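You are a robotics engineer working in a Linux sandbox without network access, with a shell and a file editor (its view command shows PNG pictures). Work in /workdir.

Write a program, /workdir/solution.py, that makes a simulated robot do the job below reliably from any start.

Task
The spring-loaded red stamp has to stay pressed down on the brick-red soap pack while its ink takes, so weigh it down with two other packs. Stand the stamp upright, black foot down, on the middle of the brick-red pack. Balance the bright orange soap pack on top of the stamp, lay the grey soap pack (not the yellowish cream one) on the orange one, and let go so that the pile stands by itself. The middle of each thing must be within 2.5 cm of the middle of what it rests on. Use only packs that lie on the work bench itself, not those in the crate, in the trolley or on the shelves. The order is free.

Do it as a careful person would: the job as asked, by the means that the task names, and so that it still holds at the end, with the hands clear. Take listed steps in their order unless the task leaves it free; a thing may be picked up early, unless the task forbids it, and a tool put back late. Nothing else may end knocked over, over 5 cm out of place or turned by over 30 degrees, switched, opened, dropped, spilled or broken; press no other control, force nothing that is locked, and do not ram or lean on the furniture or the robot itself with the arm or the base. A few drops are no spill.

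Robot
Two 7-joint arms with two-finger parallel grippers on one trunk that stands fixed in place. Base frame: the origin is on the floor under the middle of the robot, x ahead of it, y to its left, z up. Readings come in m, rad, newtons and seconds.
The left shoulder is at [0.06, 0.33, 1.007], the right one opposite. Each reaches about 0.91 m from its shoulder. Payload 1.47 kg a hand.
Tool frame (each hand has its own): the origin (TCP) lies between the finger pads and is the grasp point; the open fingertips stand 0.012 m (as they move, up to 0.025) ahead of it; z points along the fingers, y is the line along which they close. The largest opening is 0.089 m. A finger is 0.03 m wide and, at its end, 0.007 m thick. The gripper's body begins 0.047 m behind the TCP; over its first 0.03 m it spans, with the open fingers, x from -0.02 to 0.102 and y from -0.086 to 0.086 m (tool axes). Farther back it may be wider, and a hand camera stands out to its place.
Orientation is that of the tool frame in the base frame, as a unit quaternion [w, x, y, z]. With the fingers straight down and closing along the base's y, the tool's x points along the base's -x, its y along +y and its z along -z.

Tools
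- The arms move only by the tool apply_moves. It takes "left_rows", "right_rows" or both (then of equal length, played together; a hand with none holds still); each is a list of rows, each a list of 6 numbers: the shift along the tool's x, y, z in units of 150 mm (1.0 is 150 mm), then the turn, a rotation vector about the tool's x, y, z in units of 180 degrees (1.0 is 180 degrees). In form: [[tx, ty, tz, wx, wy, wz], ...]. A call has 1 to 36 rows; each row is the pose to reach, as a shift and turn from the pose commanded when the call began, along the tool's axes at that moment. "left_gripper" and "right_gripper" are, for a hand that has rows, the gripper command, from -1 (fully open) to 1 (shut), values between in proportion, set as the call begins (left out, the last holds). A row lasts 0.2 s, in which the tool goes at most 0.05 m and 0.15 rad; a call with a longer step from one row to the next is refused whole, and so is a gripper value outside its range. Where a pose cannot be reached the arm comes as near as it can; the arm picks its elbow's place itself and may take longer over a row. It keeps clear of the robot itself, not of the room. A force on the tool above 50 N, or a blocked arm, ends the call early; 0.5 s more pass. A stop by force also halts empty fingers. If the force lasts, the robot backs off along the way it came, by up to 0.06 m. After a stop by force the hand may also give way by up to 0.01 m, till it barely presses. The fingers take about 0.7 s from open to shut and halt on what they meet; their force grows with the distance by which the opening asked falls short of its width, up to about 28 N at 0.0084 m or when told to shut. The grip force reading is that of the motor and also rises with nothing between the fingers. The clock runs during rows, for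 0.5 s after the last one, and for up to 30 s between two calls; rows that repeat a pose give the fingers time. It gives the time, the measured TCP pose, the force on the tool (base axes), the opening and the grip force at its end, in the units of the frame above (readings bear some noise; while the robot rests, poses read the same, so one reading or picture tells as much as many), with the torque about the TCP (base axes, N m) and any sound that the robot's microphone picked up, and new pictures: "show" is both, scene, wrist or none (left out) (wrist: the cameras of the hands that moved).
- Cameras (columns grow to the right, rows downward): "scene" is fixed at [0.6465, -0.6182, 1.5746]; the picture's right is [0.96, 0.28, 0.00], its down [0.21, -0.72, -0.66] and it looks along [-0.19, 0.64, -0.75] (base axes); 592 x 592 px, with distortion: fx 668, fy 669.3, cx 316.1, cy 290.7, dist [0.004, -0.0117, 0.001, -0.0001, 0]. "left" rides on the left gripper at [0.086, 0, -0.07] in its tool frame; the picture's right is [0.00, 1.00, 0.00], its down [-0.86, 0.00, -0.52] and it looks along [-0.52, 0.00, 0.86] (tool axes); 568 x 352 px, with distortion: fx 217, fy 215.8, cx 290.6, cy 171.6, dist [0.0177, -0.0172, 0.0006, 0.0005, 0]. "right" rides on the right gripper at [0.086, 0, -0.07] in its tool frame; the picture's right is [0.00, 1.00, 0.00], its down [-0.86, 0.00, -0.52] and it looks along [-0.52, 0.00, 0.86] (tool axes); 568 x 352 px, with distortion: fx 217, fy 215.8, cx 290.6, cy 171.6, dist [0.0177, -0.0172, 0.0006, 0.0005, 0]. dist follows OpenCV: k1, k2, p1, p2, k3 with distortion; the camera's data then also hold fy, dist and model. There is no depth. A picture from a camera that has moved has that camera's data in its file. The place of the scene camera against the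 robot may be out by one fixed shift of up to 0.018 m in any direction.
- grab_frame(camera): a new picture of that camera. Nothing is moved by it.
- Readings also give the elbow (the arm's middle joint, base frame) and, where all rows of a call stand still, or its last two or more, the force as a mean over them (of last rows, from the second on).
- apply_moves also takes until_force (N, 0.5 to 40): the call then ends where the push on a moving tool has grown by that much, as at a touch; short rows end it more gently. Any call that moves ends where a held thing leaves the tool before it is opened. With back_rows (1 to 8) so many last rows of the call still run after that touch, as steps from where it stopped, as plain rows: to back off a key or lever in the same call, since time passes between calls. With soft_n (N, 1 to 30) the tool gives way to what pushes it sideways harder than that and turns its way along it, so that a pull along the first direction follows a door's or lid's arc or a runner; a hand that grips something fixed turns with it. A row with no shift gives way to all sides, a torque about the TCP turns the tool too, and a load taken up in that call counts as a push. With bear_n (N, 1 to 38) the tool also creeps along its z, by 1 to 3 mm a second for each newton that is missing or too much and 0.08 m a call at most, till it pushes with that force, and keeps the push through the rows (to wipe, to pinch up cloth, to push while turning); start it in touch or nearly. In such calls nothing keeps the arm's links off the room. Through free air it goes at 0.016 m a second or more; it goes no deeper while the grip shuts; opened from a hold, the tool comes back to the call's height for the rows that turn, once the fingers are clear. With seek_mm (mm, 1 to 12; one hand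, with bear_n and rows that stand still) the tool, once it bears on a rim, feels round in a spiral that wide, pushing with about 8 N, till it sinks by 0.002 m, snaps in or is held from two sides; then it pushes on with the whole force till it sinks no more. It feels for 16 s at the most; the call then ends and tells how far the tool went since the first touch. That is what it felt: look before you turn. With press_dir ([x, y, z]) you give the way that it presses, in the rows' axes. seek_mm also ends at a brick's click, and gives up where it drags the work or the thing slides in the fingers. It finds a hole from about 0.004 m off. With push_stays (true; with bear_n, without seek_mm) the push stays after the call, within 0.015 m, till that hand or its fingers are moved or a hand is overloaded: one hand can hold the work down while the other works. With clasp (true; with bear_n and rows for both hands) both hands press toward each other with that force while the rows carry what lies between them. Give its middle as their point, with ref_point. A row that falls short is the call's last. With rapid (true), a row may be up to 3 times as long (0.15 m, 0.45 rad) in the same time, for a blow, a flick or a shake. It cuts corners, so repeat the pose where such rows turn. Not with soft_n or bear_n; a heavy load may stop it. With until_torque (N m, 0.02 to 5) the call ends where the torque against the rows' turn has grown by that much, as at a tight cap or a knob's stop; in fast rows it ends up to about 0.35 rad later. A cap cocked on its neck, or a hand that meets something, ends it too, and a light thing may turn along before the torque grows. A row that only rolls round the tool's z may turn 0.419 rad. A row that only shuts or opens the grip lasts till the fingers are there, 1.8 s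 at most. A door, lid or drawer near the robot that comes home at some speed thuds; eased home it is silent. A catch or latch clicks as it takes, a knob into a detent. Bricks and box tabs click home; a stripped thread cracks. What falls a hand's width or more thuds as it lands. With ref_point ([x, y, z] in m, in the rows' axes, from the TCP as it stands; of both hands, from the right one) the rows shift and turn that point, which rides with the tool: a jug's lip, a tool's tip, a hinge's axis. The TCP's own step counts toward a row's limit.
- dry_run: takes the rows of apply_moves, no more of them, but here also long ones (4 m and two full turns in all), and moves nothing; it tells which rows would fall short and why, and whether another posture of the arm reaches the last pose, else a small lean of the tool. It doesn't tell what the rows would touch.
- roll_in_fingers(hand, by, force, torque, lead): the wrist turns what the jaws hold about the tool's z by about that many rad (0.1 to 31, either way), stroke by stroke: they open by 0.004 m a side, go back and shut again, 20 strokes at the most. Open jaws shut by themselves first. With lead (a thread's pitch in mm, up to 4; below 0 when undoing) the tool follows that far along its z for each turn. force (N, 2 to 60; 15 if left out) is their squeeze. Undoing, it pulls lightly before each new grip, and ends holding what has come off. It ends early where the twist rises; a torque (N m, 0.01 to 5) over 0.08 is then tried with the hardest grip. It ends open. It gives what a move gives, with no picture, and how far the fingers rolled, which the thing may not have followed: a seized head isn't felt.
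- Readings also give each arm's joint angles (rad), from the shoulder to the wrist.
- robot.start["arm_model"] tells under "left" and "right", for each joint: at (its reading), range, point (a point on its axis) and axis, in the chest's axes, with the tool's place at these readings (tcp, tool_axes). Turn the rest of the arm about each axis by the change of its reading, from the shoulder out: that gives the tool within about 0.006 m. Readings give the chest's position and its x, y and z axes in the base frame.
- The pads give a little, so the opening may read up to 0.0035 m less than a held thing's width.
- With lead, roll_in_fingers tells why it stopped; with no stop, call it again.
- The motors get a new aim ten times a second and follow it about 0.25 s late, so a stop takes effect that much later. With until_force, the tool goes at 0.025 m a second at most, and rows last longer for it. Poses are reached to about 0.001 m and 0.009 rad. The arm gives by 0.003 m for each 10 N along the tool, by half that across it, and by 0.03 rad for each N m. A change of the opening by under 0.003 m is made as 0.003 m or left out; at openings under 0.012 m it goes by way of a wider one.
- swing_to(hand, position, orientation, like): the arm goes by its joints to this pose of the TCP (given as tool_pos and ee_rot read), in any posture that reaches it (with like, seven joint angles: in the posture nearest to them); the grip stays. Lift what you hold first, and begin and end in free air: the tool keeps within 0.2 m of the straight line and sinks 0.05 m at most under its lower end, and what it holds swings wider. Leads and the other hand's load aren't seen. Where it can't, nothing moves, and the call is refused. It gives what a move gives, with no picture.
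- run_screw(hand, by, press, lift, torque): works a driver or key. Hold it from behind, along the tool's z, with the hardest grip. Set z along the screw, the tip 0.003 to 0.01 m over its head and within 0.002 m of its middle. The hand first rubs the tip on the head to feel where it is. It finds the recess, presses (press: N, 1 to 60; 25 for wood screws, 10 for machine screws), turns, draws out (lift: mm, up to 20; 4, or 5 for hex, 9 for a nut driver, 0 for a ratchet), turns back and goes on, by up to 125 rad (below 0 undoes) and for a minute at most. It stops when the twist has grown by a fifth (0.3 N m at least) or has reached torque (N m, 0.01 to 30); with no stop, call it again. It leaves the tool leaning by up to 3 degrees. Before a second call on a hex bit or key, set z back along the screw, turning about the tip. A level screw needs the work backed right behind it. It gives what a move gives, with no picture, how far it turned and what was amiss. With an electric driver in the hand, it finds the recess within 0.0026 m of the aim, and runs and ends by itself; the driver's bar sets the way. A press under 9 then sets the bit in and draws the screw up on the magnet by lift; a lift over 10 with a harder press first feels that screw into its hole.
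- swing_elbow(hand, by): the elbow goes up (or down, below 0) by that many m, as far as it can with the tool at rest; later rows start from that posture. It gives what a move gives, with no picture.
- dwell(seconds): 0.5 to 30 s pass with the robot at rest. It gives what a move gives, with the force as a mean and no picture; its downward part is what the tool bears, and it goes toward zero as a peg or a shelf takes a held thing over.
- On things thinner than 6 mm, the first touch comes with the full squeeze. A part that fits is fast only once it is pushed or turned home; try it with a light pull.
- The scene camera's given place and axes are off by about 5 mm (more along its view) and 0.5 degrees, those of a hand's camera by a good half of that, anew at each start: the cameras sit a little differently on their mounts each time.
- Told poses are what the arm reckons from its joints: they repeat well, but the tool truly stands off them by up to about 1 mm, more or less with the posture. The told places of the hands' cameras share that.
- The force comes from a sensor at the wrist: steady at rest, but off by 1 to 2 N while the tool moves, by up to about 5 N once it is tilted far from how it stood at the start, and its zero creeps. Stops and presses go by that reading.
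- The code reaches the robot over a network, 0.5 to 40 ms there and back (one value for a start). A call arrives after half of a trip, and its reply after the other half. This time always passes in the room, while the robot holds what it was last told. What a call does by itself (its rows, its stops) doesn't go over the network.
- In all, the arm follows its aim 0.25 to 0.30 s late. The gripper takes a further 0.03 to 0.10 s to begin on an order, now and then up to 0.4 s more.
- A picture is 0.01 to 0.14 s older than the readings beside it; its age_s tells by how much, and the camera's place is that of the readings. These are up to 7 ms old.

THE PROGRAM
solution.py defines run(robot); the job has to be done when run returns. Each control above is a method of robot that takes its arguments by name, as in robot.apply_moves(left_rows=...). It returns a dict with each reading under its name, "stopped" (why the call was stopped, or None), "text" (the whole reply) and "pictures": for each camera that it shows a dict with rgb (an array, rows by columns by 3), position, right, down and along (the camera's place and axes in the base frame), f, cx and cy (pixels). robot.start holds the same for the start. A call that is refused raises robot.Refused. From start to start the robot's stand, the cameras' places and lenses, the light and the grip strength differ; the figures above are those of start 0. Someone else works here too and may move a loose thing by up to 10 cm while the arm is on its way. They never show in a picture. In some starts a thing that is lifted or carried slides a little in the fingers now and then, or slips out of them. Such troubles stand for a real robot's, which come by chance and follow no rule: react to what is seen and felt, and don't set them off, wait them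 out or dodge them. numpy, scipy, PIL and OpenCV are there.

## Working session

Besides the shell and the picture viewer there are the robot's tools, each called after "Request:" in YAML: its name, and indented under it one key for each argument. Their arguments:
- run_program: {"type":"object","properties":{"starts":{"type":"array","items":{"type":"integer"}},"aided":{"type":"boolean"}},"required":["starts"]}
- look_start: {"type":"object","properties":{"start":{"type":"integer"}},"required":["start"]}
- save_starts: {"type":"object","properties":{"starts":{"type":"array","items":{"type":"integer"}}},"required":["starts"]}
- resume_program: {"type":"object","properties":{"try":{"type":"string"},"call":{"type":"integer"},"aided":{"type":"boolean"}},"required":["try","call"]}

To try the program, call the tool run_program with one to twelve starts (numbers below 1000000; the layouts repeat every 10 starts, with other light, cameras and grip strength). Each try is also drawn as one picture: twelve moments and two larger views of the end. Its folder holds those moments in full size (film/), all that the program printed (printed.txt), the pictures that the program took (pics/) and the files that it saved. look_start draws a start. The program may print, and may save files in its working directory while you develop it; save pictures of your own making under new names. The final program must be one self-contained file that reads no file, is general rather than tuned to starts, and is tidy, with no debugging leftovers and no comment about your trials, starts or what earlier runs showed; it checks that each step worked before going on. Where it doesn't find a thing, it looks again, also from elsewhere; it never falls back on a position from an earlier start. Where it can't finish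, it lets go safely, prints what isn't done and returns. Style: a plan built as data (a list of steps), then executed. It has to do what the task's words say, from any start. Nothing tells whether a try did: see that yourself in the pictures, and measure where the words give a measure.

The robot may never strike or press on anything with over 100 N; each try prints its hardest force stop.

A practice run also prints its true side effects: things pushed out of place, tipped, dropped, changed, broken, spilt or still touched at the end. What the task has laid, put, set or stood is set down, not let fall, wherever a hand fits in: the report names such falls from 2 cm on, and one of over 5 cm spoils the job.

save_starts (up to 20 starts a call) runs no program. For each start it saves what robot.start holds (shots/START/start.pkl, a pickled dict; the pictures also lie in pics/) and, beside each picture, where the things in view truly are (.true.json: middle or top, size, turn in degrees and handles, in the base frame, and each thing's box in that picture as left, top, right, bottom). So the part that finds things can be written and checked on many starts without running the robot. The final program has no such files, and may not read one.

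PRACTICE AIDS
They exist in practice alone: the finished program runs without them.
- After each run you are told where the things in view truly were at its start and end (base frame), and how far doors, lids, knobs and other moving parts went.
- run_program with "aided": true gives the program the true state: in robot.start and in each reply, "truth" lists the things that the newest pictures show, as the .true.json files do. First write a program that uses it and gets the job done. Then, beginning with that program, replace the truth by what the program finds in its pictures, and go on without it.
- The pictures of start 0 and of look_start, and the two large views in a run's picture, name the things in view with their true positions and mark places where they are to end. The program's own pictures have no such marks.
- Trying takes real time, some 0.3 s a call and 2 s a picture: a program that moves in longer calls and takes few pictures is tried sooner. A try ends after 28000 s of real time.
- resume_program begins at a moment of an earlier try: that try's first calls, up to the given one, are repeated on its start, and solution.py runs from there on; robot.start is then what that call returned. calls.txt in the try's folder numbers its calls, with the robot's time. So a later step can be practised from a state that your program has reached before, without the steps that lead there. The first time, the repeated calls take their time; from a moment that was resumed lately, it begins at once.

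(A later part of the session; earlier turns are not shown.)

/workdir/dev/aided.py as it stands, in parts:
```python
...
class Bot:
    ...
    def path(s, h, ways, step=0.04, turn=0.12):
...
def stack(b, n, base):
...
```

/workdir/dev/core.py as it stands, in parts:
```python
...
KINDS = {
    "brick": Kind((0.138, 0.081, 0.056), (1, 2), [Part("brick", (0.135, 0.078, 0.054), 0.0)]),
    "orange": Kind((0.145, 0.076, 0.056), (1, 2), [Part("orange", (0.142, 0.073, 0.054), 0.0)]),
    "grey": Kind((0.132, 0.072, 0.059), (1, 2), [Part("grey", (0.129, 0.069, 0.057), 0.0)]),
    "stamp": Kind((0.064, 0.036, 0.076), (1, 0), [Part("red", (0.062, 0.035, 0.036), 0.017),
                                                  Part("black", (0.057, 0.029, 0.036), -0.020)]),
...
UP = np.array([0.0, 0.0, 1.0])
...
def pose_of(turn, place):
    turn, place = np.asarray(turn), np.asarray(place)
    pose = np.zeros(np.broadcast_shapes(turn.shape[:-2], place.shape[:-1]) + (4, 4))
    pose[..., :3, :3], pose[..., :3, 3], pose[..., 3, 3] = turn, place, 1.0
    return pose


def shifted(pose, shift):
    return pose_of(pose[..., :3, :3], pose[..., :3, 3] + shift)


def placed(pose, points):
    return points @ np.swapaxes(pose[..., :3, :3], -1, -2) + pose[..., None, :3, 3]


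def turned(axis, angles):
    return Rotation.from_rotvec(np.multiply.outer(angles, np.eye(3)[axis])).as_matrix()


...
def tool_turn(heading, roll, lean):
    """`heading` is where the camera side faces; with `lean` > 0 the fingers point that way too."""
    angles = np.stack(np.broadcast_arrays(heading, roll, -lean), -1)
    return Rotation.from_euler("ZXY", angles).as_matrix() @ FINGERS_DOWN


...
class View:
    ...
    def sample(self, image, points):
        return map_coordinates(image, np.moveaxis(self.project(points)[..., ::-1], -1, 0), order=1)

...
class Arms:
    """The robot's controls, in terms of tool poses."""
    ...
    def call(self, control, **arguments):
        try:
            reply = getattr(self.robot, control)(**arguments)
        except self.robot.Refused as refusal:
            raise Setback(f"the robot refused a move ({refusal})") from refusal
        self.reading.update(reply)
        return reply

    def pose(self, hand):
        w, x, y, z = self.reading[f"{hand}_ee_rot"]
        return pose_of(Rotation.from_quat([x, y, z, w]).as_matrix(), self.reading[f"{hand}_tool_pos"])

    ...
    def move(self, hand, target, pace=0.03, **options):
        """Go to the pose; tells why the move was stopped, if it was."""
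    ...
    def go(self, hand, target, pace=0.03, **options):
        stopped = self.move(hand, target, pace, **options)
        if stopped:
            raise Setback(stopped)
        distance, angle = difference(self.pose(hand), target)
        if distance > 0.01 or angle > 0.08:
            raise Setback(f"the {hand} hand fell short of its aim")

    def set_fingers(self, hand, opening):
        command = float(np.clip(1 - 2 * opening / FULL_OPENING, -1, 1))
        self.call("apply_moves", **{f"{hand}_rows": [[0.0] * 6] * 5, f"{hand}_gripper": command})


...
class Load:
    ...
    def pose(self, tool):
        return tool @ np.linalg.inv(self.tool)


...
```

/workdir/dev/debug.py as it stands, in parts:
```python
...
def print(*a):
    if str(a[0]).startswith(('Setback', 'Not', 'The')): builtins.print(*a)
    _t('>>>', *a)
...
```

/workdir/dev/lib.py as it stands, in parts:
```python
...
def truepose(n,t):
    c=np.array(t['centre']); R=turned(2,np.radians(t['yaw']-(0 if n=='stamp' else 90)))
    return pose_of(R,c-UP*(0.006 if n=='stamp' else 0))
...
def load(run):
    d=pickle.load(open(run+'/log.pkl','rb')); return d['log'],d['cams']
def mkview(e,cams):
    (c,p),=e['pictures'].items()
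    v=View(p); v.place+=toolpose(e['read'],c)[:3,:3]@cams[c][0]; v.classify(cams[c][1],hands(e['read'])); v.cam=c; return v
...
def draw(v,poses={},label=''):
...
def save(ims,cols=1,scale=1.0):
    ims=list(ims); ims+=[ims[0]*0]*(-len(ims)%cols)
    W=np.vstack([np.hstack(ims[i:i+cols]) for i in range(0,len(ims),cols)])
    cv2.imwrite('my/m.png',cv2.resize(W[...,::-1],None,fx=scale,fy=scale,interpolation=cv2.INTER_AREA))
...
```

View /workdir/my/m.png

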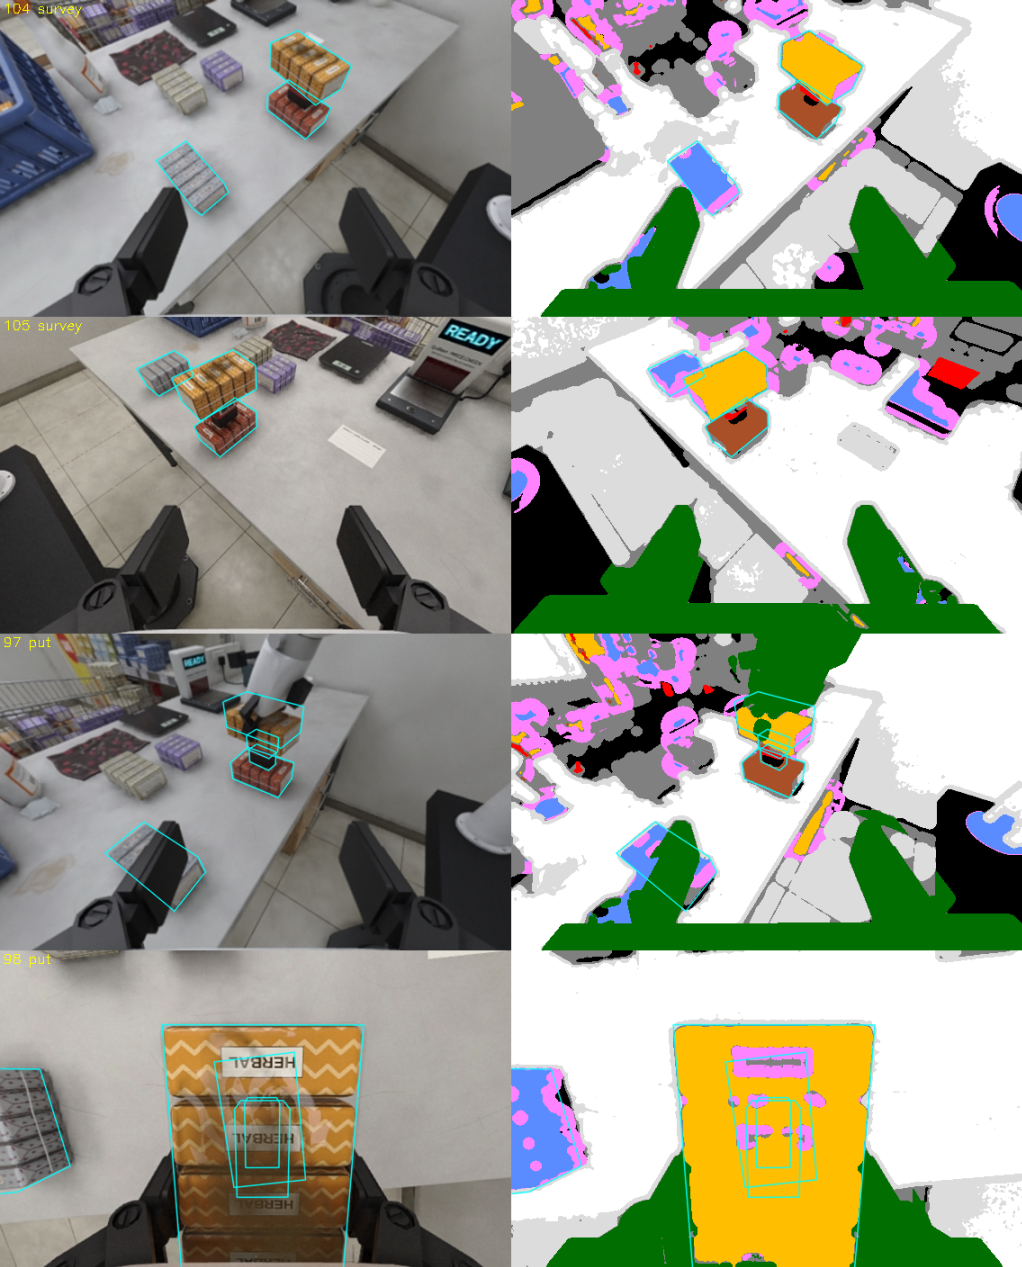

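```bash
cd /workdir && for r in runs/008_start* runs/007_start0; do echo == $r; awk '/MISSING/{exit} /Setback|TRUE|SOUND|on the bench/{print}' $r/trace.txt | cut -c1-170; done
```

```text
== runs/008_start0
== runs/008_start1
[64 92s] >>> Setback: stopped in row 7 (right hand): the held thing left the tool; the commanded pose is now the measured one.
[71 102s] >>> Setback: no way to take the orange pack.
[73 102s] >>> Setback: no way to take the orange pack.
[75 102s] >>> Setback: no way to take the orange pack.
== runs/008_start2
== runs/008_start3
[55 79s]   TRUE orange [0.62, -0.3, 0.878] -> [0.63, -0.24, 0.878] 91.0 0
[56 79s] >>> Setback: the orange pack has moved.
[57 81s]   TRUE orange [0.63, -0.24, 0.878] -> [0.632, -0.227, 0.878] 91.0 0
== runs/008_start4
[55 79s]   TRUE orange [0.57, -0.2, 0.878] -> [0.622, -0.166, 0.878] 90.0 0
[56 79s] >>> Setback: the orange pack has moved.
[57 80s]   TRUE orange [0.622, -0.166, 0.878] -> [0.639, -0.156, 0.878] 90.0 0
[93 121s]   TRUE stamp [0.571, 0.0, 0.95] -> [0.571, 0.0, 0.941] 1.0 0
[93 121s]   TRUE orange [0.572, 0.0, 1.01] -> [0.573, 0.0, 1.001] 91.0 0
== runs/008_start5
== runs/008_start6
== runs/008_start7
== runs/008_start8
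== runs/008_start9
== runs/007_start0
[82 100s]   TRUE stamp [0.621, -0.1, 0.95] -> [0.621, -0.1, 0.938] 1.0 1
[85 101s]   TRUE stamp [0.621, -0.1, 0.938] -> [0.622, -0.108, 0.94] 1.0 14
[88 102s]   TRUE stamp [0.622, -0.107, 0.94] -> [0.624, -0.095, 0.924] -3.0 90
[88 102s]   TRUE brick [0.62, -0.1, 0.878] -> [0.621, -0.095, 0.878] 91.0 0
[88 102s] >>> Setback: the right hand fell short of its aim.
```

```bash
cd /workdir && sed -n 1,200p runs/007_start0/trace.txt | cut -c1-200 | sed -n 14,75p; echo; sed -n 14,34p runs/008_start1/trace.txt | cut -c1-260
```

```text
[36 50s]  load put/line_up 2 0.2s slide [ 1.7 -0.  -1. ] 1 stamp d[ 0.4 -0.2 -1.9] yaw 0 tilt 3/3 w 0.036
[36 50s]  reloc put/line_up 1.9 brick d[ 2.1 -0.2 -0.3] yaw 1 tilt 0/0
[39 52s]  load put/line_up 2 0.2s slide [ 2.2 -0.  -1.9] -0 stamp d[ 0.9  0.2 -1.5] yaw -1 tilt 1/1 w 0.036
[39 52s]  reloc put/line_up 1.5 brick d[ 1.7 -0.2 -0.7] yaw 1 tilt 0/0
[42 56s]  touched 1.0 [0.4, -0.5, 0.6] [ 0.4  0.1 19.7]
[44 56s]  load put 2 0.2s slide [ 2.  -0.  -1.3] 2 stamp d[ 0.6  0.5 -1.5] yaw 0 tilt 1/1 w 0.036
[52 68s] survey 2 3.0s bench 0.8530211173452534 brick d[1.5 1.6 2.9] yaw 0 tilt 0/0 | orange d[2.5 2.2 2.5] yaw 1 tilt 0/0 | grey d[0.3 0.5 7.6] yaw 0 tilt 0/0 | stamp d[0.2 1.8 2. ] yaw -1 tilt 0/0  
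[52 68s] >>> Setting the orange pack on the stamp.
[53 68s] choose 0.0s Step(thing='orange', base='stamp') ('right', array([ 1.1,  0. , 20.6]), (0.076, 0.0888, np.float64(0.0243), 0.0))
[55 74s]  reloc  5.4 stamp d[0.4 0.8 6.9] yaw -0 tilt 0/0
[58 78s]  reloc pick/wait_till_still 3.9 orange d[ 2.1  0.3 -0.1] yaw 1 tilt 0/0
[61 81s]  reloc pick/wait_till_still 1.1 orange d[ 1.6  0.4 -1.1] yaw 1 tilt 0/0
[66 88s]  load pick 1 0.1s slide [-1.3  0.  -0.7] -2 orange d[ 0.5  0.4 -0.7] yaw 0 tilt 1/0 w 0.076
[70 93s]  load put 1 0.1s slide [-1.2  0.   0.2] -1 orange d[ 1.3 -0.2 -0.9] yaw 0 tilt 1/0 w 0.076
[73 95s]  load put/line_up 2 0.1s slide [-1.2  0.  -0.7] -1 orange d[ 0.7  0.4 -1.1] yaw 1 tilt 0/1 w 0.076
[73 95s]  reloc put/line_up 35.1 stamp d[ 12.8 -18.3 -15.5] yaw 4 tilt 0/0
[76 96s]  load put/line_up 2 0.1s slide [-1.   0.  -1.3] -1 orange d[ 0.6  0.  -0.3] yaw 0 tilt 0/1 w 0.076
[76 96s]  reloc put/line_up 22.7 stamp d[ 22.3 -32.1 -27.8] yaw 1 tilt 0/0
[79 98s]  load put/line_up 2 0.1s slide [-1.4  0.  -0.6] -1 orange d[ 0.2  0.2 -0.8] yaw 1 tilt 0/1 w 0.076
[79 98s]  reloc put/line_up 11.3 stamp d[ 26.4 -39.  -34.1] yaw 3 tilt 0/0
[81 98s]  load put/line_up 2 0.1s slide [-1.5  0.  -0.4] -1 orange d[ 0.3  0.2 -1. ] yaw 1 tilt 0/1 w 0.076
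[81 98s]  reloc put/line_up 0.7 stamp d[ 26.7 -39.5 -34.4] yaw 3 tilt 0/0
[82 100s]   TRUE stamp [0.621, -0.1, 0.95] -> [0.621, -0.1, 0.938] 1.0 1
[84 100s]  load put/line_up 2 0.1s slide [-0.9  0.   0.3] -2 orange d[ 1.4 -0.3 -1.2] yaw 1 tilt 1/1 w 0.076
[84 100s]  reloc put/line_up 37.4 stamp d[ 37.8 -56.4 -52.8] yaw 1 tilt 0/1
[85 101s]   TRUE stamp [0.621, -0.1, 0.938] -> [0.622, -0.108, 0.94] 1.0 14
[87 101s]  load put/line_up 2 0.1s slide [-0.4  0.  -1.5] -3 orange d[ 0.5 -0.4 -1.3] yaw 0 tilt 1/1 w 0.076
[87 101s]  reloc put/line_up 22.4 stamp d[ 45.9 -68.4 -57.9] yaw 3 tilt 0/13
[88 102s]   TRUE stamp [0.622, -0.107, 0.94] -> [0.624, -0.095, 0.924] -3.0 90
[88 102s]   TRUE brick [0.62, -0.1, 0.878] -> [0.621, -0.095, 0.878] 91.0 0
[88 102s] >>> Setback: the right hand fell short of its aim.
[90 103s]  load let_go/put 1 0.1s slide [-0.7  0.  -1.6] -3 orange d[ 0.2  0.4 -1.2] yaw -0 tilt 2/1 w 0.076
[94 108s]  load let_go/put/line_up 2 0.1s slide [-0.9  0.  -1.4] -3 orange d[ 1.1  0.5 -1.1] yaw -0 tilt 0/1 w 0.076
[97 109s]  load let_go/put/line_up 2 0.1s slide [-0.8  0.  -1.2] -3 orange d[ 0.7  0.5 -1.4] yaw -0 tilt 0/1 w 0.076
[104 117s]  touched 5.0 [2.6, 0.1, 2.9] [ 0.2 -0.  23.4]
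[106 117s]  load let_go/put 2 0.1s slide [-0.8  0.  -1.3] -3 orange d[ 0.8  0.3 -1.3] yaw 0 tilt 0/1 w 0.076
[112 127s] survey 2 2.4s bench 0.8530211173452534 brick d[2.1 1.1 2. ] yaw 1 tilt 0/0 | orange d[1.6 0.7 3.6] yaw 0 tilt 0/0 | grey d[1.9 0.6 6.3] yaw -0 tilt 0/0 MISSING ['stamp'] strays []
[118 141s] survey 4 4.1s bench 0.8530211173452534 brick d[1.7 1.  2.3] yaw -0 tilt 0/0 | orange d[2.1 1.1 1.4] yaw 1 tilt 0/0 | grey d[1.5 0.5 4.5] yaw 0 tilt 0/0 MISSING ['stamp'] strays []
[124 157s] survey 6 7.2s bench 0.8530211173452534 brick d[1.8 0.9 1.5] yaw 0 tilt 0/0 | orange d[2.1 1.  1.1] yaw 1 tilt 0/0 | grey d[1.5 0.9 4.4] yaw 0 tilt 0/0 | stamp d[ 0.8 -0.6  0.9] yaw 1 tilt 9
[124 157s] >>> Setting the stamp on the bench.
[125 157s] choose 0.1s Step(thing='stamp', base='bench') ('right', array([88.1, -0. , 61.9]), (0.064, 0.084, np.float64(0.0), 2.3))
[127 167s] >>> Setback: the stamp is no longer where it was.
[130 170s] survey 2 2.4s bench 0.8530211173452534 brick d[1.6 0.6 1.6] yaw 1 tilt 0/0 | orange d[1.9 0.3 3.8] yaw -0 tilt 0/0 | grey d[0.2 0.5 6.5] yaw -0 tilt 0/0 | stamp d[-0.9  0.1  2.1] yaw -3 til
[136 184s] survey 4 5.1s bench 0.8530211173452534 brick d[1.4 0.8 1.8] yaw 0 tilt 0/0 | orange d[2.7 0.8 1. ] yaw 1 tilt 0/0 | grey d[1.7 0.  3.4] yaw 0 tilt 0/0 MISSING ['stamp'] strays []
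[142 200s] survey 6 6.3s bench 0.8530211173452534 brick d[1.7 0.8 1.2] yaw 0 tilt 0/0 | orange d[2.9 0.8 0.3] yaw 1 tilt 0/0 | grey d[1.8 0.7 2.9] yaw 0 tilt 0/0 | stamp d[ 1.  -0.7  0.4] yaw 0 tilt 9
[142 200s] >>> Setting the stamp on the bench.
[143 200s] choose 0.1s Step(thing='stamp', base='bench') ('right', array([87.5,  0. , 61.9]), (0.064, 0.084, np.float64(0.0), 2.3))
[145 209s] >>> Setback: the stamp is no longer where it was.
[148 212s] survey 2 3.1s bench 0.8530211173452534 brick d[2.2 1.6 1.4] yaw 1 tilt 0/0 | orange d[1.1 0.5 3.8] yaw -0 tilt 0/0 | grey d[1.2 0.7 6.1] yaw 0 tilt 0/0 MISSING ['stamp'] strays []
[154 227s] survey 4 5.5s bench 0.8530211173452534 brick d[2.  0.8 2.8] yaw 0 tilt 0/0 | orange d[2.6 0.7 1.1] yaw 1 tilt 0/0 | grey d[1.8 0.3 4.2] yaw 0 tilt 0/0 MISSING ['stamp'] strays []
[160 243s] survey 6 6.6s bench 0.8530211173452534 brick d[1.7 1.  1.3] yaw 0 tilt 0/0 | orange d[2.7 0.6 0.6] yaw 1 tilt 0/0 | grey d[1.7 0.6 4.1] yaw 0 tilt 0/0 | stamp d[ 0.7 -0.7  0.3] yaw 1 tilt 9
[160 243s] >>> Setting the stamp on the bench.
[161 243s] choose 0.1s Step(thing='stamp', base='bench') ('right', array([87.7, -0. , 61.9]), (0.064, 0.084, np.float64(0.0), 2.3))
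[163 253s] >>> Setback: the stamp is no longer where it was.
[166 256s] survey 2 3.0s bench 0.8530211173452534 brick d[1.7 0.4 1.9] yaw 1 tilt 0/0 | orange d[1.9 0.1 3.7] yaw -0 tilt 0/0 | grey d[1.1 0.5 5.8] yaw 0 tilt 0/0 MISSING ['stamp'] strays []
[172 270s] survey 4 5.9s bench 0.8530211173452534 brick d[1.8 0.7 2.6] yaw -0 tilt 0/0 | orange d[2.5 0.8 1.2] yaw 1 tilt 0/0 | grey d[2.  0.2 4.8] yaw 0 tilt 0/0 | stamp d[  0.8 -11.5  -8.7] yaw 2 ti
[172 270s] >>> Setting the stamp on the bench.
[173 270s] choose 0.3s Step(thing='stamp', base='bench') ('right', array([88.7, -0. ,  6.9]), (0.064, 0.084, np.float64(0.009), 1.3))
[175 280s]  reloc pick/wait_till_still 4.7 stamp d[ -0.9 -10.9 -12.2] yaw 1 tilt 0/90
[177 282s]  reloc pick/wait_till_still 3.8 stamp d[ -0.9 -12.6 -13.4] yaw -1 tilt 0/90
[180 285s]  reloc pick/wait_till_still 1.5 stamp d[ -1.3 -11.4 -14.2] yaw -1 tilt 0/90
[185 292s]  load pick 1 0.1s slide [ 1.6 -0.  -2.3] 11 stamp d[ -0.4 -11.3 -11.9] yaw -1 tilt 11/90 w 0.0643

[36 53s]  load put 2 0.1s slide [-4.   0.   6.6] 5 stamp d[-0.2  0.1 -2.1] yaw 0 tilt 1/3 w 0.036
[44 65s] survey 2 2.4s bench 0.8525755082965105 brick d[3.  1.2 1.8] yaw 0 tilt 0/0 | orange d[2.2 1.2 2.9] yaw 0 tilt 0/0 | grey d[1.2 0.5 6.3] yaw 1 tilt 0/0 | stamp d[1.3 1.  1.1] yaw 3 tilt 0/0   strays []
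[44 65s] >>> Setting the orange pack on the stamp.
[46 69s] choose 0.0s Step(thing='orange', base='stamp') ('right', array([ 0. ,  0. , 20.6]), (0.076, 0.0888, np.float64(0.024300000000000006), 0.0))
[48 72s]  reloc  3.3 stamp d[ 1.4 -0.   1.1] yaw -0 tilt 0/0
[51 75s]  reloc pick/wait_till_still 1.6 orange d[2.3 0.  2.9] yaw 0 tilt 0/0
[54 78s]  reloc pick/wait_till_still 0.7 orange d[2.  0.3 2.9] yaw 0 tilt 0/0
[59 85s]  load pick 1 0.0s slide [-2.   0.   2.7] -2 orange d[ 0.4 -0.  -0.1] yaw 0 tilt 2/0 w 0.076
[63 90s]  load put 1 0.0s slide [-2.   0.   3.9] -1 orange d[ 0.2 -0.1 -1. ] yaw -0 tilt 1/0 w 0.076
[64 92s]   stopped put/travel stopped in row 7 (right hand): the held thing left the tool; the commanded pose is now the measured one
[64 92s] >>> Setback: stopped in row 7 (right hand): the held thing left the tool; the commanded pose is now the measured one.
[71 102s] survey 2 1.9s bench 0.8525755082965105 brick d[0.2 3.7 6.8] yaw 3 tilt 0/0 | orange d[3.9 3.  5.4] yaw -9 tilt 0/90 | grey d[1.5 1.  5.8] yaw 1 tilt 0/0 | stamp d[1.2 3.3 0.5] yaw 0 tilt 0/0   strays []
[71 102s] >>> Setting the orange pack on the stamp.
[71 102s] >>> Setback: no way to take the orange pack.
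[73 102s] survey 2 1.9s bench 0.8525755082965105 brick d[0.3 3.7 5.9] yaw 3 tilt 0/0 | orange d[4.3 3.2 4.8] yaw -9 tilt 0/90 | grey d[1.6 0.6 6. ] yaw 1 tilt 0/0 | stamp d[1.  3.6 0. ] yaw 3 tilt 0/0   strays []
[73 102s] >>> Setting the orange pack on the stamp.
[73 102s] >>> Setback: no way to take the orange pack.
[75 102s] survey 2 1.9s bench 0.8525755082965105 brick d[0.1 3.7 6.2] yaw 3 tilt 0/0 | orange d[4.5 3.2 4.6] yaw -9 tilt 0/90 | grey d[0.9 0.7 6.3] yaw 1 tilt 0/0 | stamp d[ 1.2  3.5 -0.2] yaw 2 tilt 0/0   strays []
[75 102s] >>> Setting the orange pack on the stamp.
[75 102s] >>> Setback: no way to take the orange pack.
[77 102s] survey 2 1.9s bench 0.8525755082965105 brick d[0.2 4.  6.6] yaw 3 tilt 0/0 | orange d[4.2 3.2 4.8] yaw -9 tilt 0/90 | grey d[1.4 0.8 5.8] yaw 1 tilt 0/0 MISSING ['stamp'] strays []
```

```bash
cd /workdir && python3 - <<'E'
import sys; sys.path.insert(0,'dev')
from lib import *
l7,c7=load('runs/007_start0'); l8,c8=load('runs/008_start1')
ims=[]
for log,cams,ns in((l7,c7,(111,112,114,175,185)),(l8,c8,(70,71))):
    for n in ns:
        e=min(log,key=lambda e:abs(e['n']-n)); ims.append(draw(mkview(e,cams),{},f"{e['n']} {e['tag']}"))
save(ims,2,0.75)
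E
```

```text
(no output)
```

View /workdir/my/m.png

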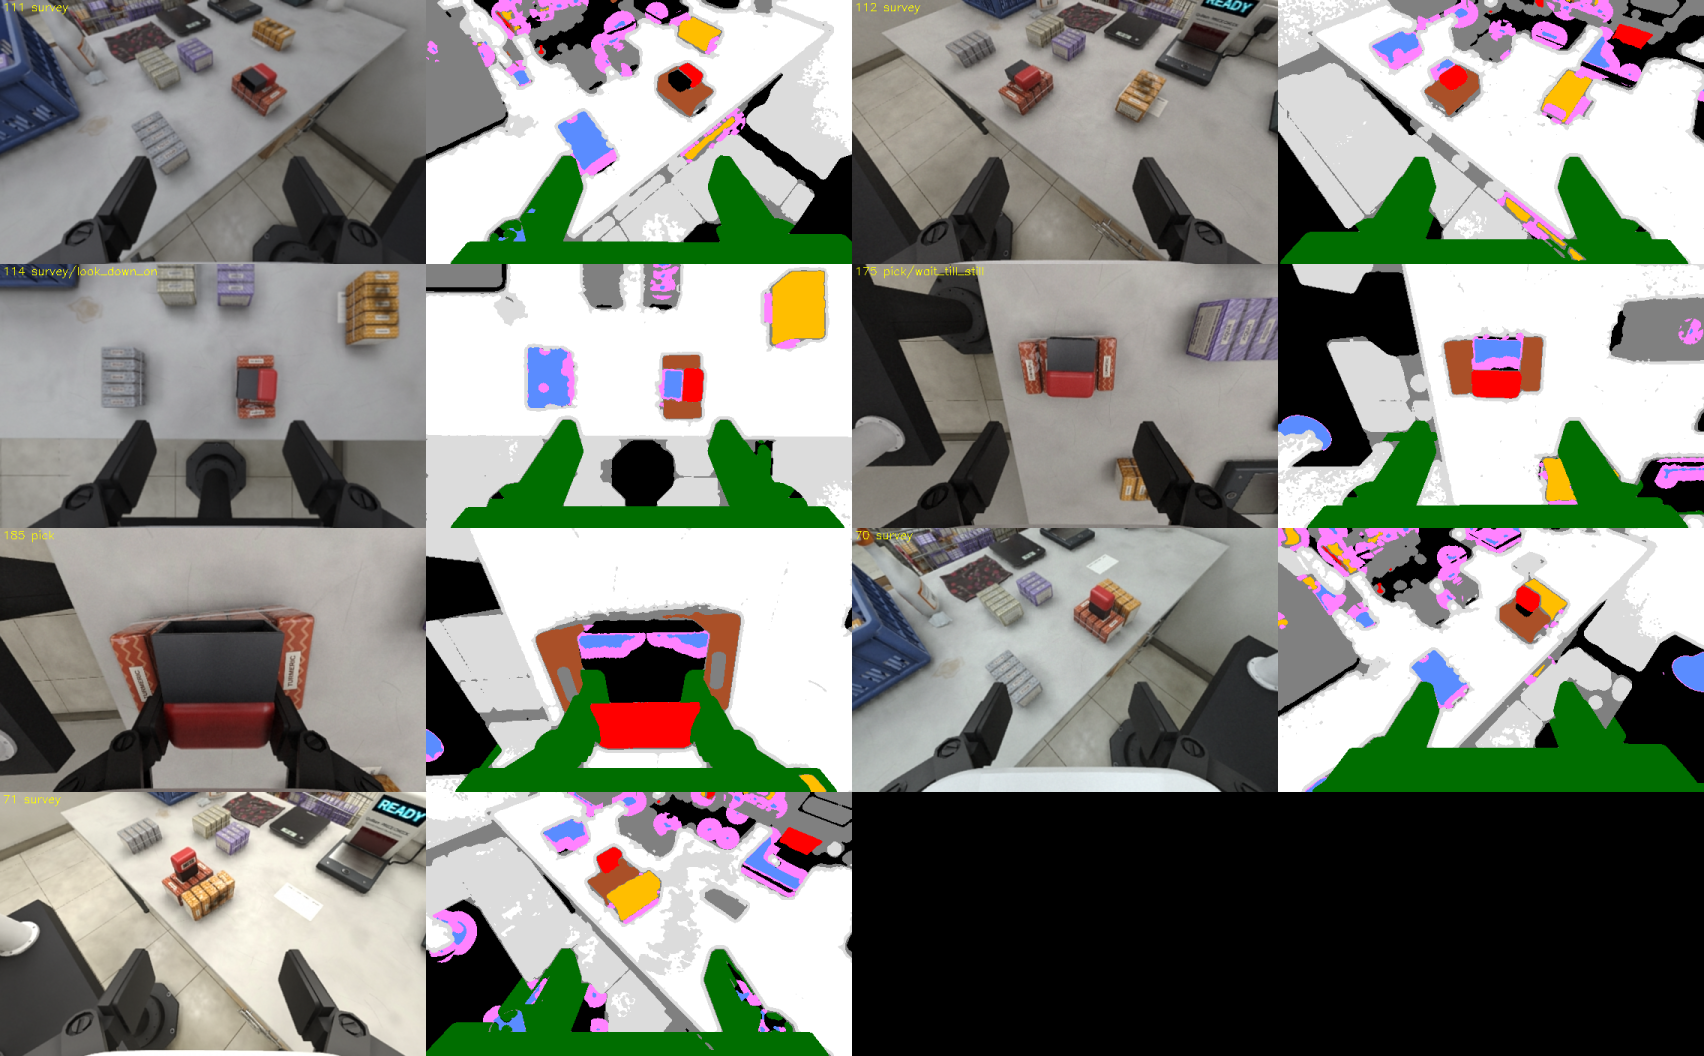

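```bash
cd /workdir && python3 - <<'E'
import sys; sys.path.insert(0,'dev')
from lib import *
np.set_printoptions(precision=3)
l7,c7=load('runs/007_start0')
T=pose_of(turned(2,np.radians(-3))@turned(0,np.pi/2),[0.624,-0.089,0.924])
ims=[]
for e in l7:
    if 110<e['n']<186 and e['n'] in(111,112,114,117,120,123,175,177,180,185):
        v=mkview(e,c7); c=v.cam; log=v.log-c7[c][1]
        pts=placed(T,np.array([[x,0.0145,z] for x in(-.015,0,.015) for z in(-.03,-.02,-.01)]))
        s=np.stack([v.sample(log[...,k],pts) for k in range(3)],-1)
        print(e['n'],c,'light',s.max(1).round(2),'b-r',np.median(s[:,2]-s[:,0]).round(3),'chroma',np.median(np.hypot(s[:,0]-s[:,1],s[:,2]-s[:,1])).round(3))
        G=truepose('grey',e['truth']['grey']); pts=placed(G,np.array([[x,y,.029] for x in np.linspace(-.05,.05,9) for y in(-.025,.025)]))
        s=np.stack([v.sample(log[...,k],pts) for k in range(3)],-1); print('     grey',np.percentile(s.max(1),[10,50,90]),np.median(s[:,2]-s[:,0]).round(3))
E
```

```text
111 left light [-0.98 -0.98 -0.99 -0.96 -0.98 -0.99 -0.97 -0.98 -0.98] b-r 0.068 chroma 0.06
     grey [-0.364 -0.176 -0.108] 0.049
112 right light [-0.85 -0.84 -0.88 -0.86 -0.85 -0.85 -0.82 -0.83 -0.82] b-r 0.066 chroma 0.055
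     grey [-0.364 -0.213 -0.137] 0.034
114 left light [-0.69 -0.72 -0.74 -0.68 -0.71 -0.74 -0.7  -0.72 -0.75] b-r 0.067 chroma 0.058
     grey [-0.271 -0.173 -0.097] 0.05
117 right light [-0.61 -0.58 -0.57 -0.61 -0.58 -0.57 -0.62 -0.59 -0.6 ] b-r 0.066 chroma 0.059
     grey [-0.27  -0.093 -0.007] 0.048
120 left light [-0.97 -0.98 -0.96 -0.97 -0.97 -0.97 -0.98 -0.97 -0.98] b-r 0.073 chroma 0.061
     grey [-0.356 -0.163 -0.084] 0.047
123 right light [-0.48 -0.48 -0.47 -0.5  -0.49 -0.48 -0.51 -0.51 -0.51] b-r 0.062 chroma 0.053
     grey [0. 0. 0.] 0.0
175 right light [-0.69 -0.78 -0.91 -0.73 -0.84 -0.93 -0.74 -0.86 -0.92] b-r 0.071 chroma 0.063
     grey [0. 0. 0.] 0.0
177 right light [-0.63 -0.73 -0.86 -0.67 -0.8  -0.89 -0.7  -0.79 -0.85] b-r 0.076 chroma 0.063
     grey [0. 0. 0.] 0.0
180 right light [-0.65 -0.76 -0.95 -0.76 -0.84 -0.99 -0.74 -0.82 -0.95] b-r 0.084 chroma 0.066
     grey [0. 0. 0.] 0.0
185 right light [-0.9  -0.99 -1.23 -0.98 -1.08 -1.22 -0.91 -1.04 -1.22] b-r 0.097 chroma 0.076
     grey [0. 0. 0.] 0.0
```

```bash
cd /workdir && cat > dev/exp_drag.py <<'E'


def run(robot):
    np.set_printoptions(precision=3, suppress=True)
    arms = Arms(robot)
    def tr(name, cam="right"):
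        r = arms.call("grab_frame", camera="scene")
        t = [t for t in r["truth"] if name in t["name"]][0]
        return t
    def drag(hand, name, top, shift, off, force, opening=0.0):
        t = tr(name); c = np.array(t["centre"]); print("before", t["centre"], t["yaw"], t["tilt"])
        tool = pose_of(tool_turn(0.0, 0.0, 0.15), np.r_[c[:2] + off, 0.85 + top + 0.05])
        arms.set_fingers(hand, opening)
        arms.go(hand, shifted(tool, 0.12 * UP)); arms.go(hand, tool)
        print(arms.move(hand, shifted(tool, -0.045 * UP), pace=0.003, until_force=force))
        r = arms.call("dwell", seconds=0.5); print("pressed", r[hand + "_ft_force"], r[hand + "_tool_pos"])
        for k in range(4):
            s = arms.move(hand, shifted(arms.pose(hand), np.r_[np.array(shift) / 4, 0]), pace=0.005)
            print(s, arms.reading[hand + "_ft_force"], arms.reading[hand + "_tool_pos"])
        t = tr(name); print("after", t["centre"], t["yaw"], t["tilt"])
        arms.go(hand, shifted(arms.pose(hand), 0.2 * UP))
        t = tr(name); print("free", t["centre"], t["yaw"], t["tilt"])
    drag("left", "dusty", 0.059, [0, 0.04], [0, 0], 8)
    drag("left", "dusty", 0.059, [0.04, 0], [0, 0], 8)
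    drag("right", "sticky", 0.076, [0, -0.04], [0, 0.012], 8)
E
cat dev/core.py dev/exp_drag.py > solution.py; sed -n 68,74p runs/008_start1/calls.txt | cut -c1-150
```

```text
68 100.6 s apply_moves
69 102.2 s apply_moves
70 102.2 s grab_frame
71 102.2 s grab_frame
72 104.5 s grab_frame
73 104.5 s grab_frame
74 106.8 s grab_frame
```

Request:
resume_program:
  try: "008_start1"
  call: 71
  aided: true

```text
start 1: the program ran to its end; ended at 152 s after 39 calls; force stops 0; side effects: none; picture: runs/009_start1/film.png
truly, at the start (base frame, m): self-inking stamp middle [0.55, 0.17, 0.894], turned 90.0 degrees; turmeric soap pack middle [0.57, 0.0, 0.878], turned 90.0 degrees; sticky herbal soap pack middle [0.57, -0.2, 0.878], turned 90.0 degrees; dusty rose soap pack middle [0.59, 0.3, 0.879], turned 90.0 degrees; stamp's sprung foot middle [0.55, 0.17, 0.869], slid to -0.0 (shut 0.0, open 0.012)
truly, at the end (base frame, m): self-inking stamp middle [0.571, 0.003, 0.95], turned -1.0 degrees; turmeric soap pack middle [0.571, 0.003, 0.878], turned 89.0 degrees; sticky herbal soap pack middle [0.573, -0.084, 0.888], turned -95.0 degrees; dusty rose soap pack middle [0.585, 0.232, 0.879], turned 89.0 degrees; stamp's sprung foot middle [0.571, 0.003, 0.925], slid to -0.0 (shut 0.0, open 0.012); dusty lemon soap pack middle [0.84, 0.18, 0.878], turned 90.0 degrees; dusty aqua soap pack middle [0.82, 0.05, 0.878], turned 90.0 degrees; shelf care card middle [0.77, -0.27, 0.85], turned -90.0 degrees; wad of shrink film middle [0.949, 0.353, 0.855], its own corners [[0.933, 0.342, 0.85], [0.968, 0.384, 0.858], [0.977, 0.362, 0.859], [0.925, 0.322, 0.852]], 24% lying open; spray bottle middle [1.04, 0.35, 0.985], turned 160.0 degrees
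truly, parts that move: stamp's sprung foot slides from 0 (shut) to 12 (open) mm: -0 at the start, -0 to -0 on the way, -0 at the end; scan key slides from 0 (shut) to 2 (open) mm: -0 at the start, -0 to -0 on the way, -0 at the end
before [0.59, 0.3, 0.879] 90.0 0
stopped in row 11 (left hand): the force on the tool changed by as much as was asked; the commanded pose now lies on the row's line, as far along as the tool got
pressed [-0.2, 0.4, 0.1] [0.5902, 0.2998, 0.9349]
None [-0.2, 0.3, -0.1] [0.59, 0.3094, 0.9349]
None [0.0, 0.4, -0.2] [0.5895, 0.3205, 0.9349]
None [0.2, 0.3, -0.1] [0.5903, 0.3301, 0.9348]
None [-0.2, 0.3, 0.0] [0.5901, 0.3391, 0.9348]
after [0.591, 0.3, 0.879] 90.0 0
free [0.591, 0.3, 0.879] 90.0 0
before [0.591, 0.3, 0.879] 90.0 0
None
pressed [-0.1, 0.4, 0.1] [0.5915, 0.2999, 0.9135]
None [-0.2, 0.5, -0.2] [0.6012, 0.3, 0.9134]
None [-0.1, 0.4, -0.2] [0.6121, 0.3, 0.914]
None [0.0, 0.6, -0.2] [0.6215, 0.2997, 0.9137]
None [-0.1, 0.4, -0.1] [0.6314, 0.2998, 0.9131]
after [0.585, 0.232, 0.879] 89.0 0
free [0.585, 0.232, 0.879] 89.0 0
before [0.572, -0.085, 0.888] 93.0 90
stopped in row 11 (right hand): the force on the tool changed by as much as was asked; the commanded pose now lies on the row's line, as far along as the tool got
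pressed [-0.3, 0.4, -0.4] [0.5725, -0.0726, 0.9525]
None [-0.2, 0.4, -0.6] [0.5721, -0.0835, 0.9524]
None [-0.1, 0.4, -0.1] [0.5718, -0.093, 0.9525]
None [-0.2, 0.4, -0.5] [0.5723, -0.1025, 0.9527]
None [-0.1, 0.4, -0.6] [0.5721, -0.1123, 0.9523]
after [0.573, -0.084, 0.888] 130.0 90
free [0.573, -0.084, 0.888] -95.0 90
```

```bash
cd /workdir && python3 - <<'E'
s=open('dev/exp_drag.py').read()
a=s.index('        for k in range(4)'); b=s.index('        t = tr(name); print("after"')
s=s[:a]+'''        down = (-arms.pose(hand)[2, :3]).tolist()
        r = arms.call("apply_moves", **{hand + "_rows": [[0.0] * 6] * 5}, bear_n=force, press_dir=down); print(r["text"][:300], r[hand + "_ft_force"], r[hand + "_tool_pos"])
        for k in range(2):
            s = arms.move(hand, shifted(arms.pose(hand), np.r_[np.array(shift) / 2, 0]), pace=0.004, bear_n=force, press_dir=down)
            print(s, arms.reading[hand + "_ft_force"], arms.reading[hand + "_tool_pos"])
'''+s[b:]
s=s.replace('until_force=force','until_force=3').replace('arms.go(hand, shifted(tool, 0.12 * UP)); arms.go(hand, tool)','arms.go(hand, shifted(tool, 0.12 * UP)); arms.go(hand, tool); arms.call("dwell", seconds=1.0); c = np.array(tr(name)["centre"]); tool[:2, 3] = c[:2] + off; arms.go(hand, tool); print(c)')
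s=s.replace('[0.04, 0], [0, 0], 8)','[0.04, 0], [0, 0], 14)')
open('dev/exp_drag.py','w').write(s)
E
cat dev/core.py dev/exp_drag.py > solution.py
```

```text
(no output)
```

Request:
resume_program:
  try: "008_start1"
  call: 71
  aided: true

```text
start 1: the program crashed; ended at 139 s after 29 calls; force stops 0; side effects: none; picture: runs/010_start1/film.png
truly, at the start (base frame, m): self-inking stamp middle [0.55, 0.17, 0.894], turned 90.0 degrees; turmeric soap pack middle [0.57, 0.0, 0.878], turned 90.0 degrees; sticky herbal soap pack middle [0.57, -0.2, 0.878], turned 90.0 degrees; dusty rose soap pack middle [0.59, 0.3, 0.879], turned 90.0 degrees; stamp's sprung foot middle [0.55, 0.17, 0.869], slid to -0.0 (shut 0.0, open 0.012)
truly, at the end (base frame, m): self-inking stamp middle [0.571, 0.003, 0.95], turned -1.0 degrees; turmeric soap pack middle [0.571, 0.003, 0.878], turned 89.0 degrees; sticky herbal soap pack middle [0.572, -0.085, 0.888], turned 93.0 degrees; dusty rose soap pack middle [0.627, 0.267, 0.879], turned 86.0 degrees; stamp's sprung foot middle [0.571, 0.003, 0.925], slid to -0.0 (shut 0.0, open 0.012); dusty lemon soap pack middle [0.84, 0.18, 0.878], turned 90.0 degrees; dusty aqua soap pack middle [0.82, 0.05, 0.878], turned 90.0 degrees; wad of shrink film middle [0.949, 0.353, 0.855], its own corners [[0.933, 0.342, 0.85], [0.968, 0.384, 0.858], [0.977, 0.362, 0.859], [0.925, 0.322, 0.852]], 24% lying open
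truly, parts that move: stamp's sprung foot slides from 0 (shut) to 12 (open) mm: -0 at the start, -0 to -0 on the way, -0 at the end
before [0.59, 0.3, 0.879] 90.0 0
[0.59  0.3   0.879]
stopped in row 10 (left hand): the force on the tool changed by as much as was asked; the commanded pose now lies on the row's line, as far along as the tool got
pressed [0.0, 0.5, -0.1] [0.5905, 0.3, 0.9349]
clock: 116.5
left_tool_pos: [0.591, 0.3, 0.9348]
left_ee_rot: [0.0, 0.997, 0.0, 0.078]
left_ft_force: [-3.8, 0.9, 8.7]
left_mean force: [-3.19, 0.75, 7.2]
left_moment: [-0.06, 0.16, -0.02]
left_gripper_width: 0.0
left_gripper_force: 14.7
left_joint angles: [0.024, 0.131, 0.037, 2.021, -0.019, 0.834, [-3.8, 0.9, 8.7] [0.591, 0.3, 0.9348]
None [-0.3, -2.9, 7.4] [0.5918, 0.3159, 0.935]
None [0.2, -3.0, 7.4] [0.5916, 0.3367, 0.9348]
after [0.591, 0.336, 0.879] 88.0 0
free [0.591, 0.337, 0.879] 88.0 0
before [0.591, 0.337, 0.879] 88.0 0
[0.585 0.268 0.879]
stopped in row 10 (left hand): the force on the tool changed by as much as was asked; the commanded pose now lies on the row's line, as far along as the tool got
pressed [-0.1, 0.5, 0.4] [0.5852, 0.2674, 0.9349]
clock: 134.0
left_tool_pos: [0.5862, 0.2674, 0.9348]
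left_ee_rot: [0.0, 0.997, 0.0, 0.076]
left_ft_force: [-5.6, 1.3, 14.7]
left_mean force: [-4.66, 1.11, 12.08]
left_moment: [-0.03, 0.31, -0.03]
left_gripper_width: 0.0
left_gripper_force: 14.8
left_joint angles: [0.061, 0.129, 0.065, 2.025, -0.037, [-5.6, 1.3, 14.7] [0.5862, 0.2674, 0.9348]
None [-5.3, 0.1, 15.2] [0.6061, 0.2668, 0.9349]
None [-3.7, -0.1, 14.0] [0.6263, 0.2664, 0.9347]
after [0.627, 0.267, 0.879] 86.0 0
Traceback (most recent call last):
  File "solution.py", line 935, in run
    drag("left", "dusty", 0.059, [0.04, 0], [0, 0], 14)
    ~~~~^^^^^^^^^^^^^^^^^^^^^^^^^^^^^^^^^^^^^^^^^^^^^^^
  File "solution.py", line 932, in drag
    arms.go(hand, shifted(arms.pose(hand), 0.2 * UP))
    ~~~~~~~^^^^^^^^^^^^^^^^^^^^^^^^^^^^^^^^^^^^^^^^^^
  File "solution.py", line 625, in go
    raise Setback(f"the {hand} hand fell short of its aim")
<run_path>.Setback: the left hand fell short of its aim
```

```bash
cd /workdir && cat > dev/faces.py <<'E'
import sys; sys.path.insert(0,'dev')
from lib import *
def face(v,n,pose,sign=1,axis=2):
    L,W,H=KINDS[n].size
    x,y=np.meshgrid(np.linspace(-L/2,L/2,140),np.linspace(-W/2,W/2,74))
    pts=placed(pose,np.dstack([x,y,np.full(x.shape,sign*H/2)]).reshape(-1,3))
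    return np.stack([v.sample(v.rgb[...,k],pts) for k in range(3)],-1).reshape(74,140,3).clip(0,255).astype(np.uint8)
if __name__=='__main__':
    ims=[]
    for r in range(0,10):
        log,cams=load(f'runs/008_start{r}')
        es=[log[0],log[1]]+[e for e in log if e['tag']=='survey/look_down_on'][:4]
        if len(es)<6: continue
        vs=[mkview(e,cams) for e in es]
        ims+=[face(v,n,truepose(n,e['truth'][n])) for n in('grey','orange') for e,v in zip(es,vs)]
    save(ims,12,1.0)
E
python3 dev/faces.py
```

```text
(no output)
```

View /workdir/my/m.png

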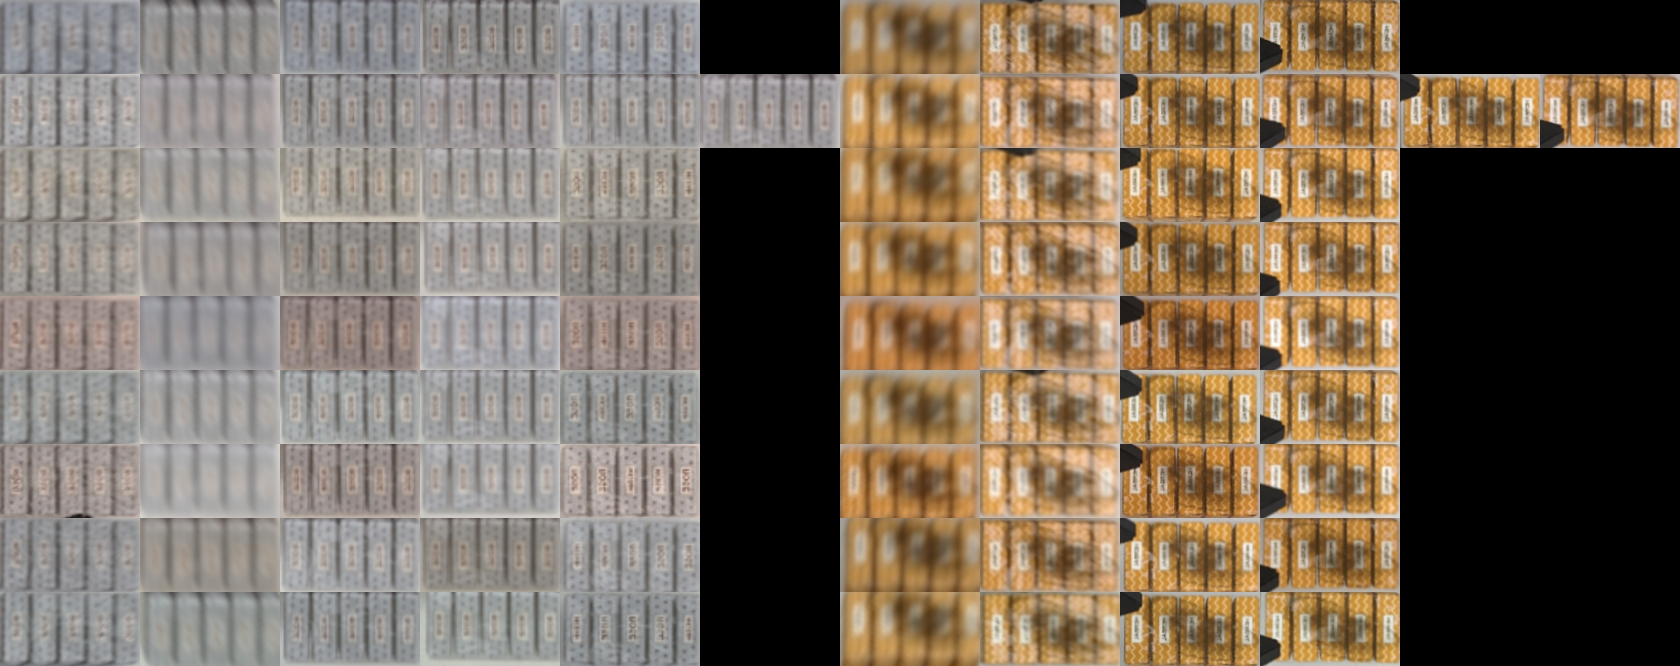

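```bash
cd /workdir && cat > dev/faces2.py <<'E'
import sys; sys.path.insert(0,'dev')
from lib import *
np.set_printoptions(precision=3)
def stat(v,n,pose,side=False):
    L,W,H=KINDS[n].size
    xs=np.outer([-1,1],np.linspace(.33,.46,6)).ravel()*L
    out=[]
    sgn=np.sign((v.place-pose[:3,3])@pose[:3,1])
    for ys in (np.linspace(-.01,.01,5),np.array([-.028,-.024,.024,.028])):
        x,y=np.meshgrid(xs,ys)
        loc=np.dstack([x,y,np.full(x.shape,H/2)]) if not side else np.dstack([x,np.full(x.shape,sgn*W/2),y*0.7])
        out.append(np.median(v.sample(v.log[...,2]-v.log[...,0],placed(pose,loc.reshape(-1,3)))))
    return out[0]-out[1]
for r in range(0,10):
    log,cams=load(f'runs/008_start{r}')
    es=[log[0],log[1]]+[e for e in log if e['tag']=='survey/look_down_on'][:4]
    if len(es)<6: continue
    vs=[mkview(e,cams) for e in es]
    for n in('grey','orange'): print(n,np.array([stat(v,n,truepose(n,e['truth'][n])) for e,v in zip(es,vs)]),np.array([stat(v,n,truepose(n,e['truth'][n]),1) for e,v in zip(es[:2],vs)]))
E
python3 dev/faces2.py | sort
```

```text
grey [-0.04  -0.026 -0.05  -0.042 -0.056  0.   ] [0.001 0.013]
grey [-0.04  -0.044 -0.04  -0.05  -0.059  0.   ] [0.001 0.007]
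grey [-0.042 -0.034 -0.05  -0.044 -0.045  0.   ] [0.008 0.008]
grey [-0.044 -0.031 -0.047 -0.051 -0.054  0.   ] [-0.002  0.007]
grey [-0.044 -0.034 -0.045 -0.05  -0.052  0.   ] [-0.002  0.005]
grey [-0.044 -0.036 -0.047 -0.037 -0.053 -0.045] [0.001 0.005]
grey [-0.044 -0.038 -0.047 -0.044 -0.048  0.   ] [0.001 0.006]
grey [-0.046 -0.027 -0.048 -0.049 -0.053  0.   ] [0.006 0.008]
grey [-0.046 -0.034 -0.048 -0.047 -0.048  0.   ] [-0.002  0.013]
orange [0.154 0.355 0.45  0.412 0.    0.   ] [-0.287 -0.133]
orange [0.237 0.278 0.407 0.393 0.    0.   ] [-0.238  0.036]
orange [0.261 0.351 0.482 0.384 0.    0.   ] [ 0.029 -0.004]
orange [0.266 0.152 0.475 0.343 0.    0.   ] [-0.181 -0.009]
orange [0.278 0.148 0.465 0.343 0.456 0.379] [-0.073 -0.004]
orange [0.278 0.319 0.389 0.418 0.    0.   ] [-0.061 -0.033]
orange [0.279 0.168 0.433 0.438 0.    0.   ] [ 0.111 -0.005]
orange [0.361 0.317 0.532 0.42  0.    0.   ] [-0.096 -0.   ]
orange [0.392 0.276 0.452 0.514 0.    0.   ] [0.054 0.003]
```

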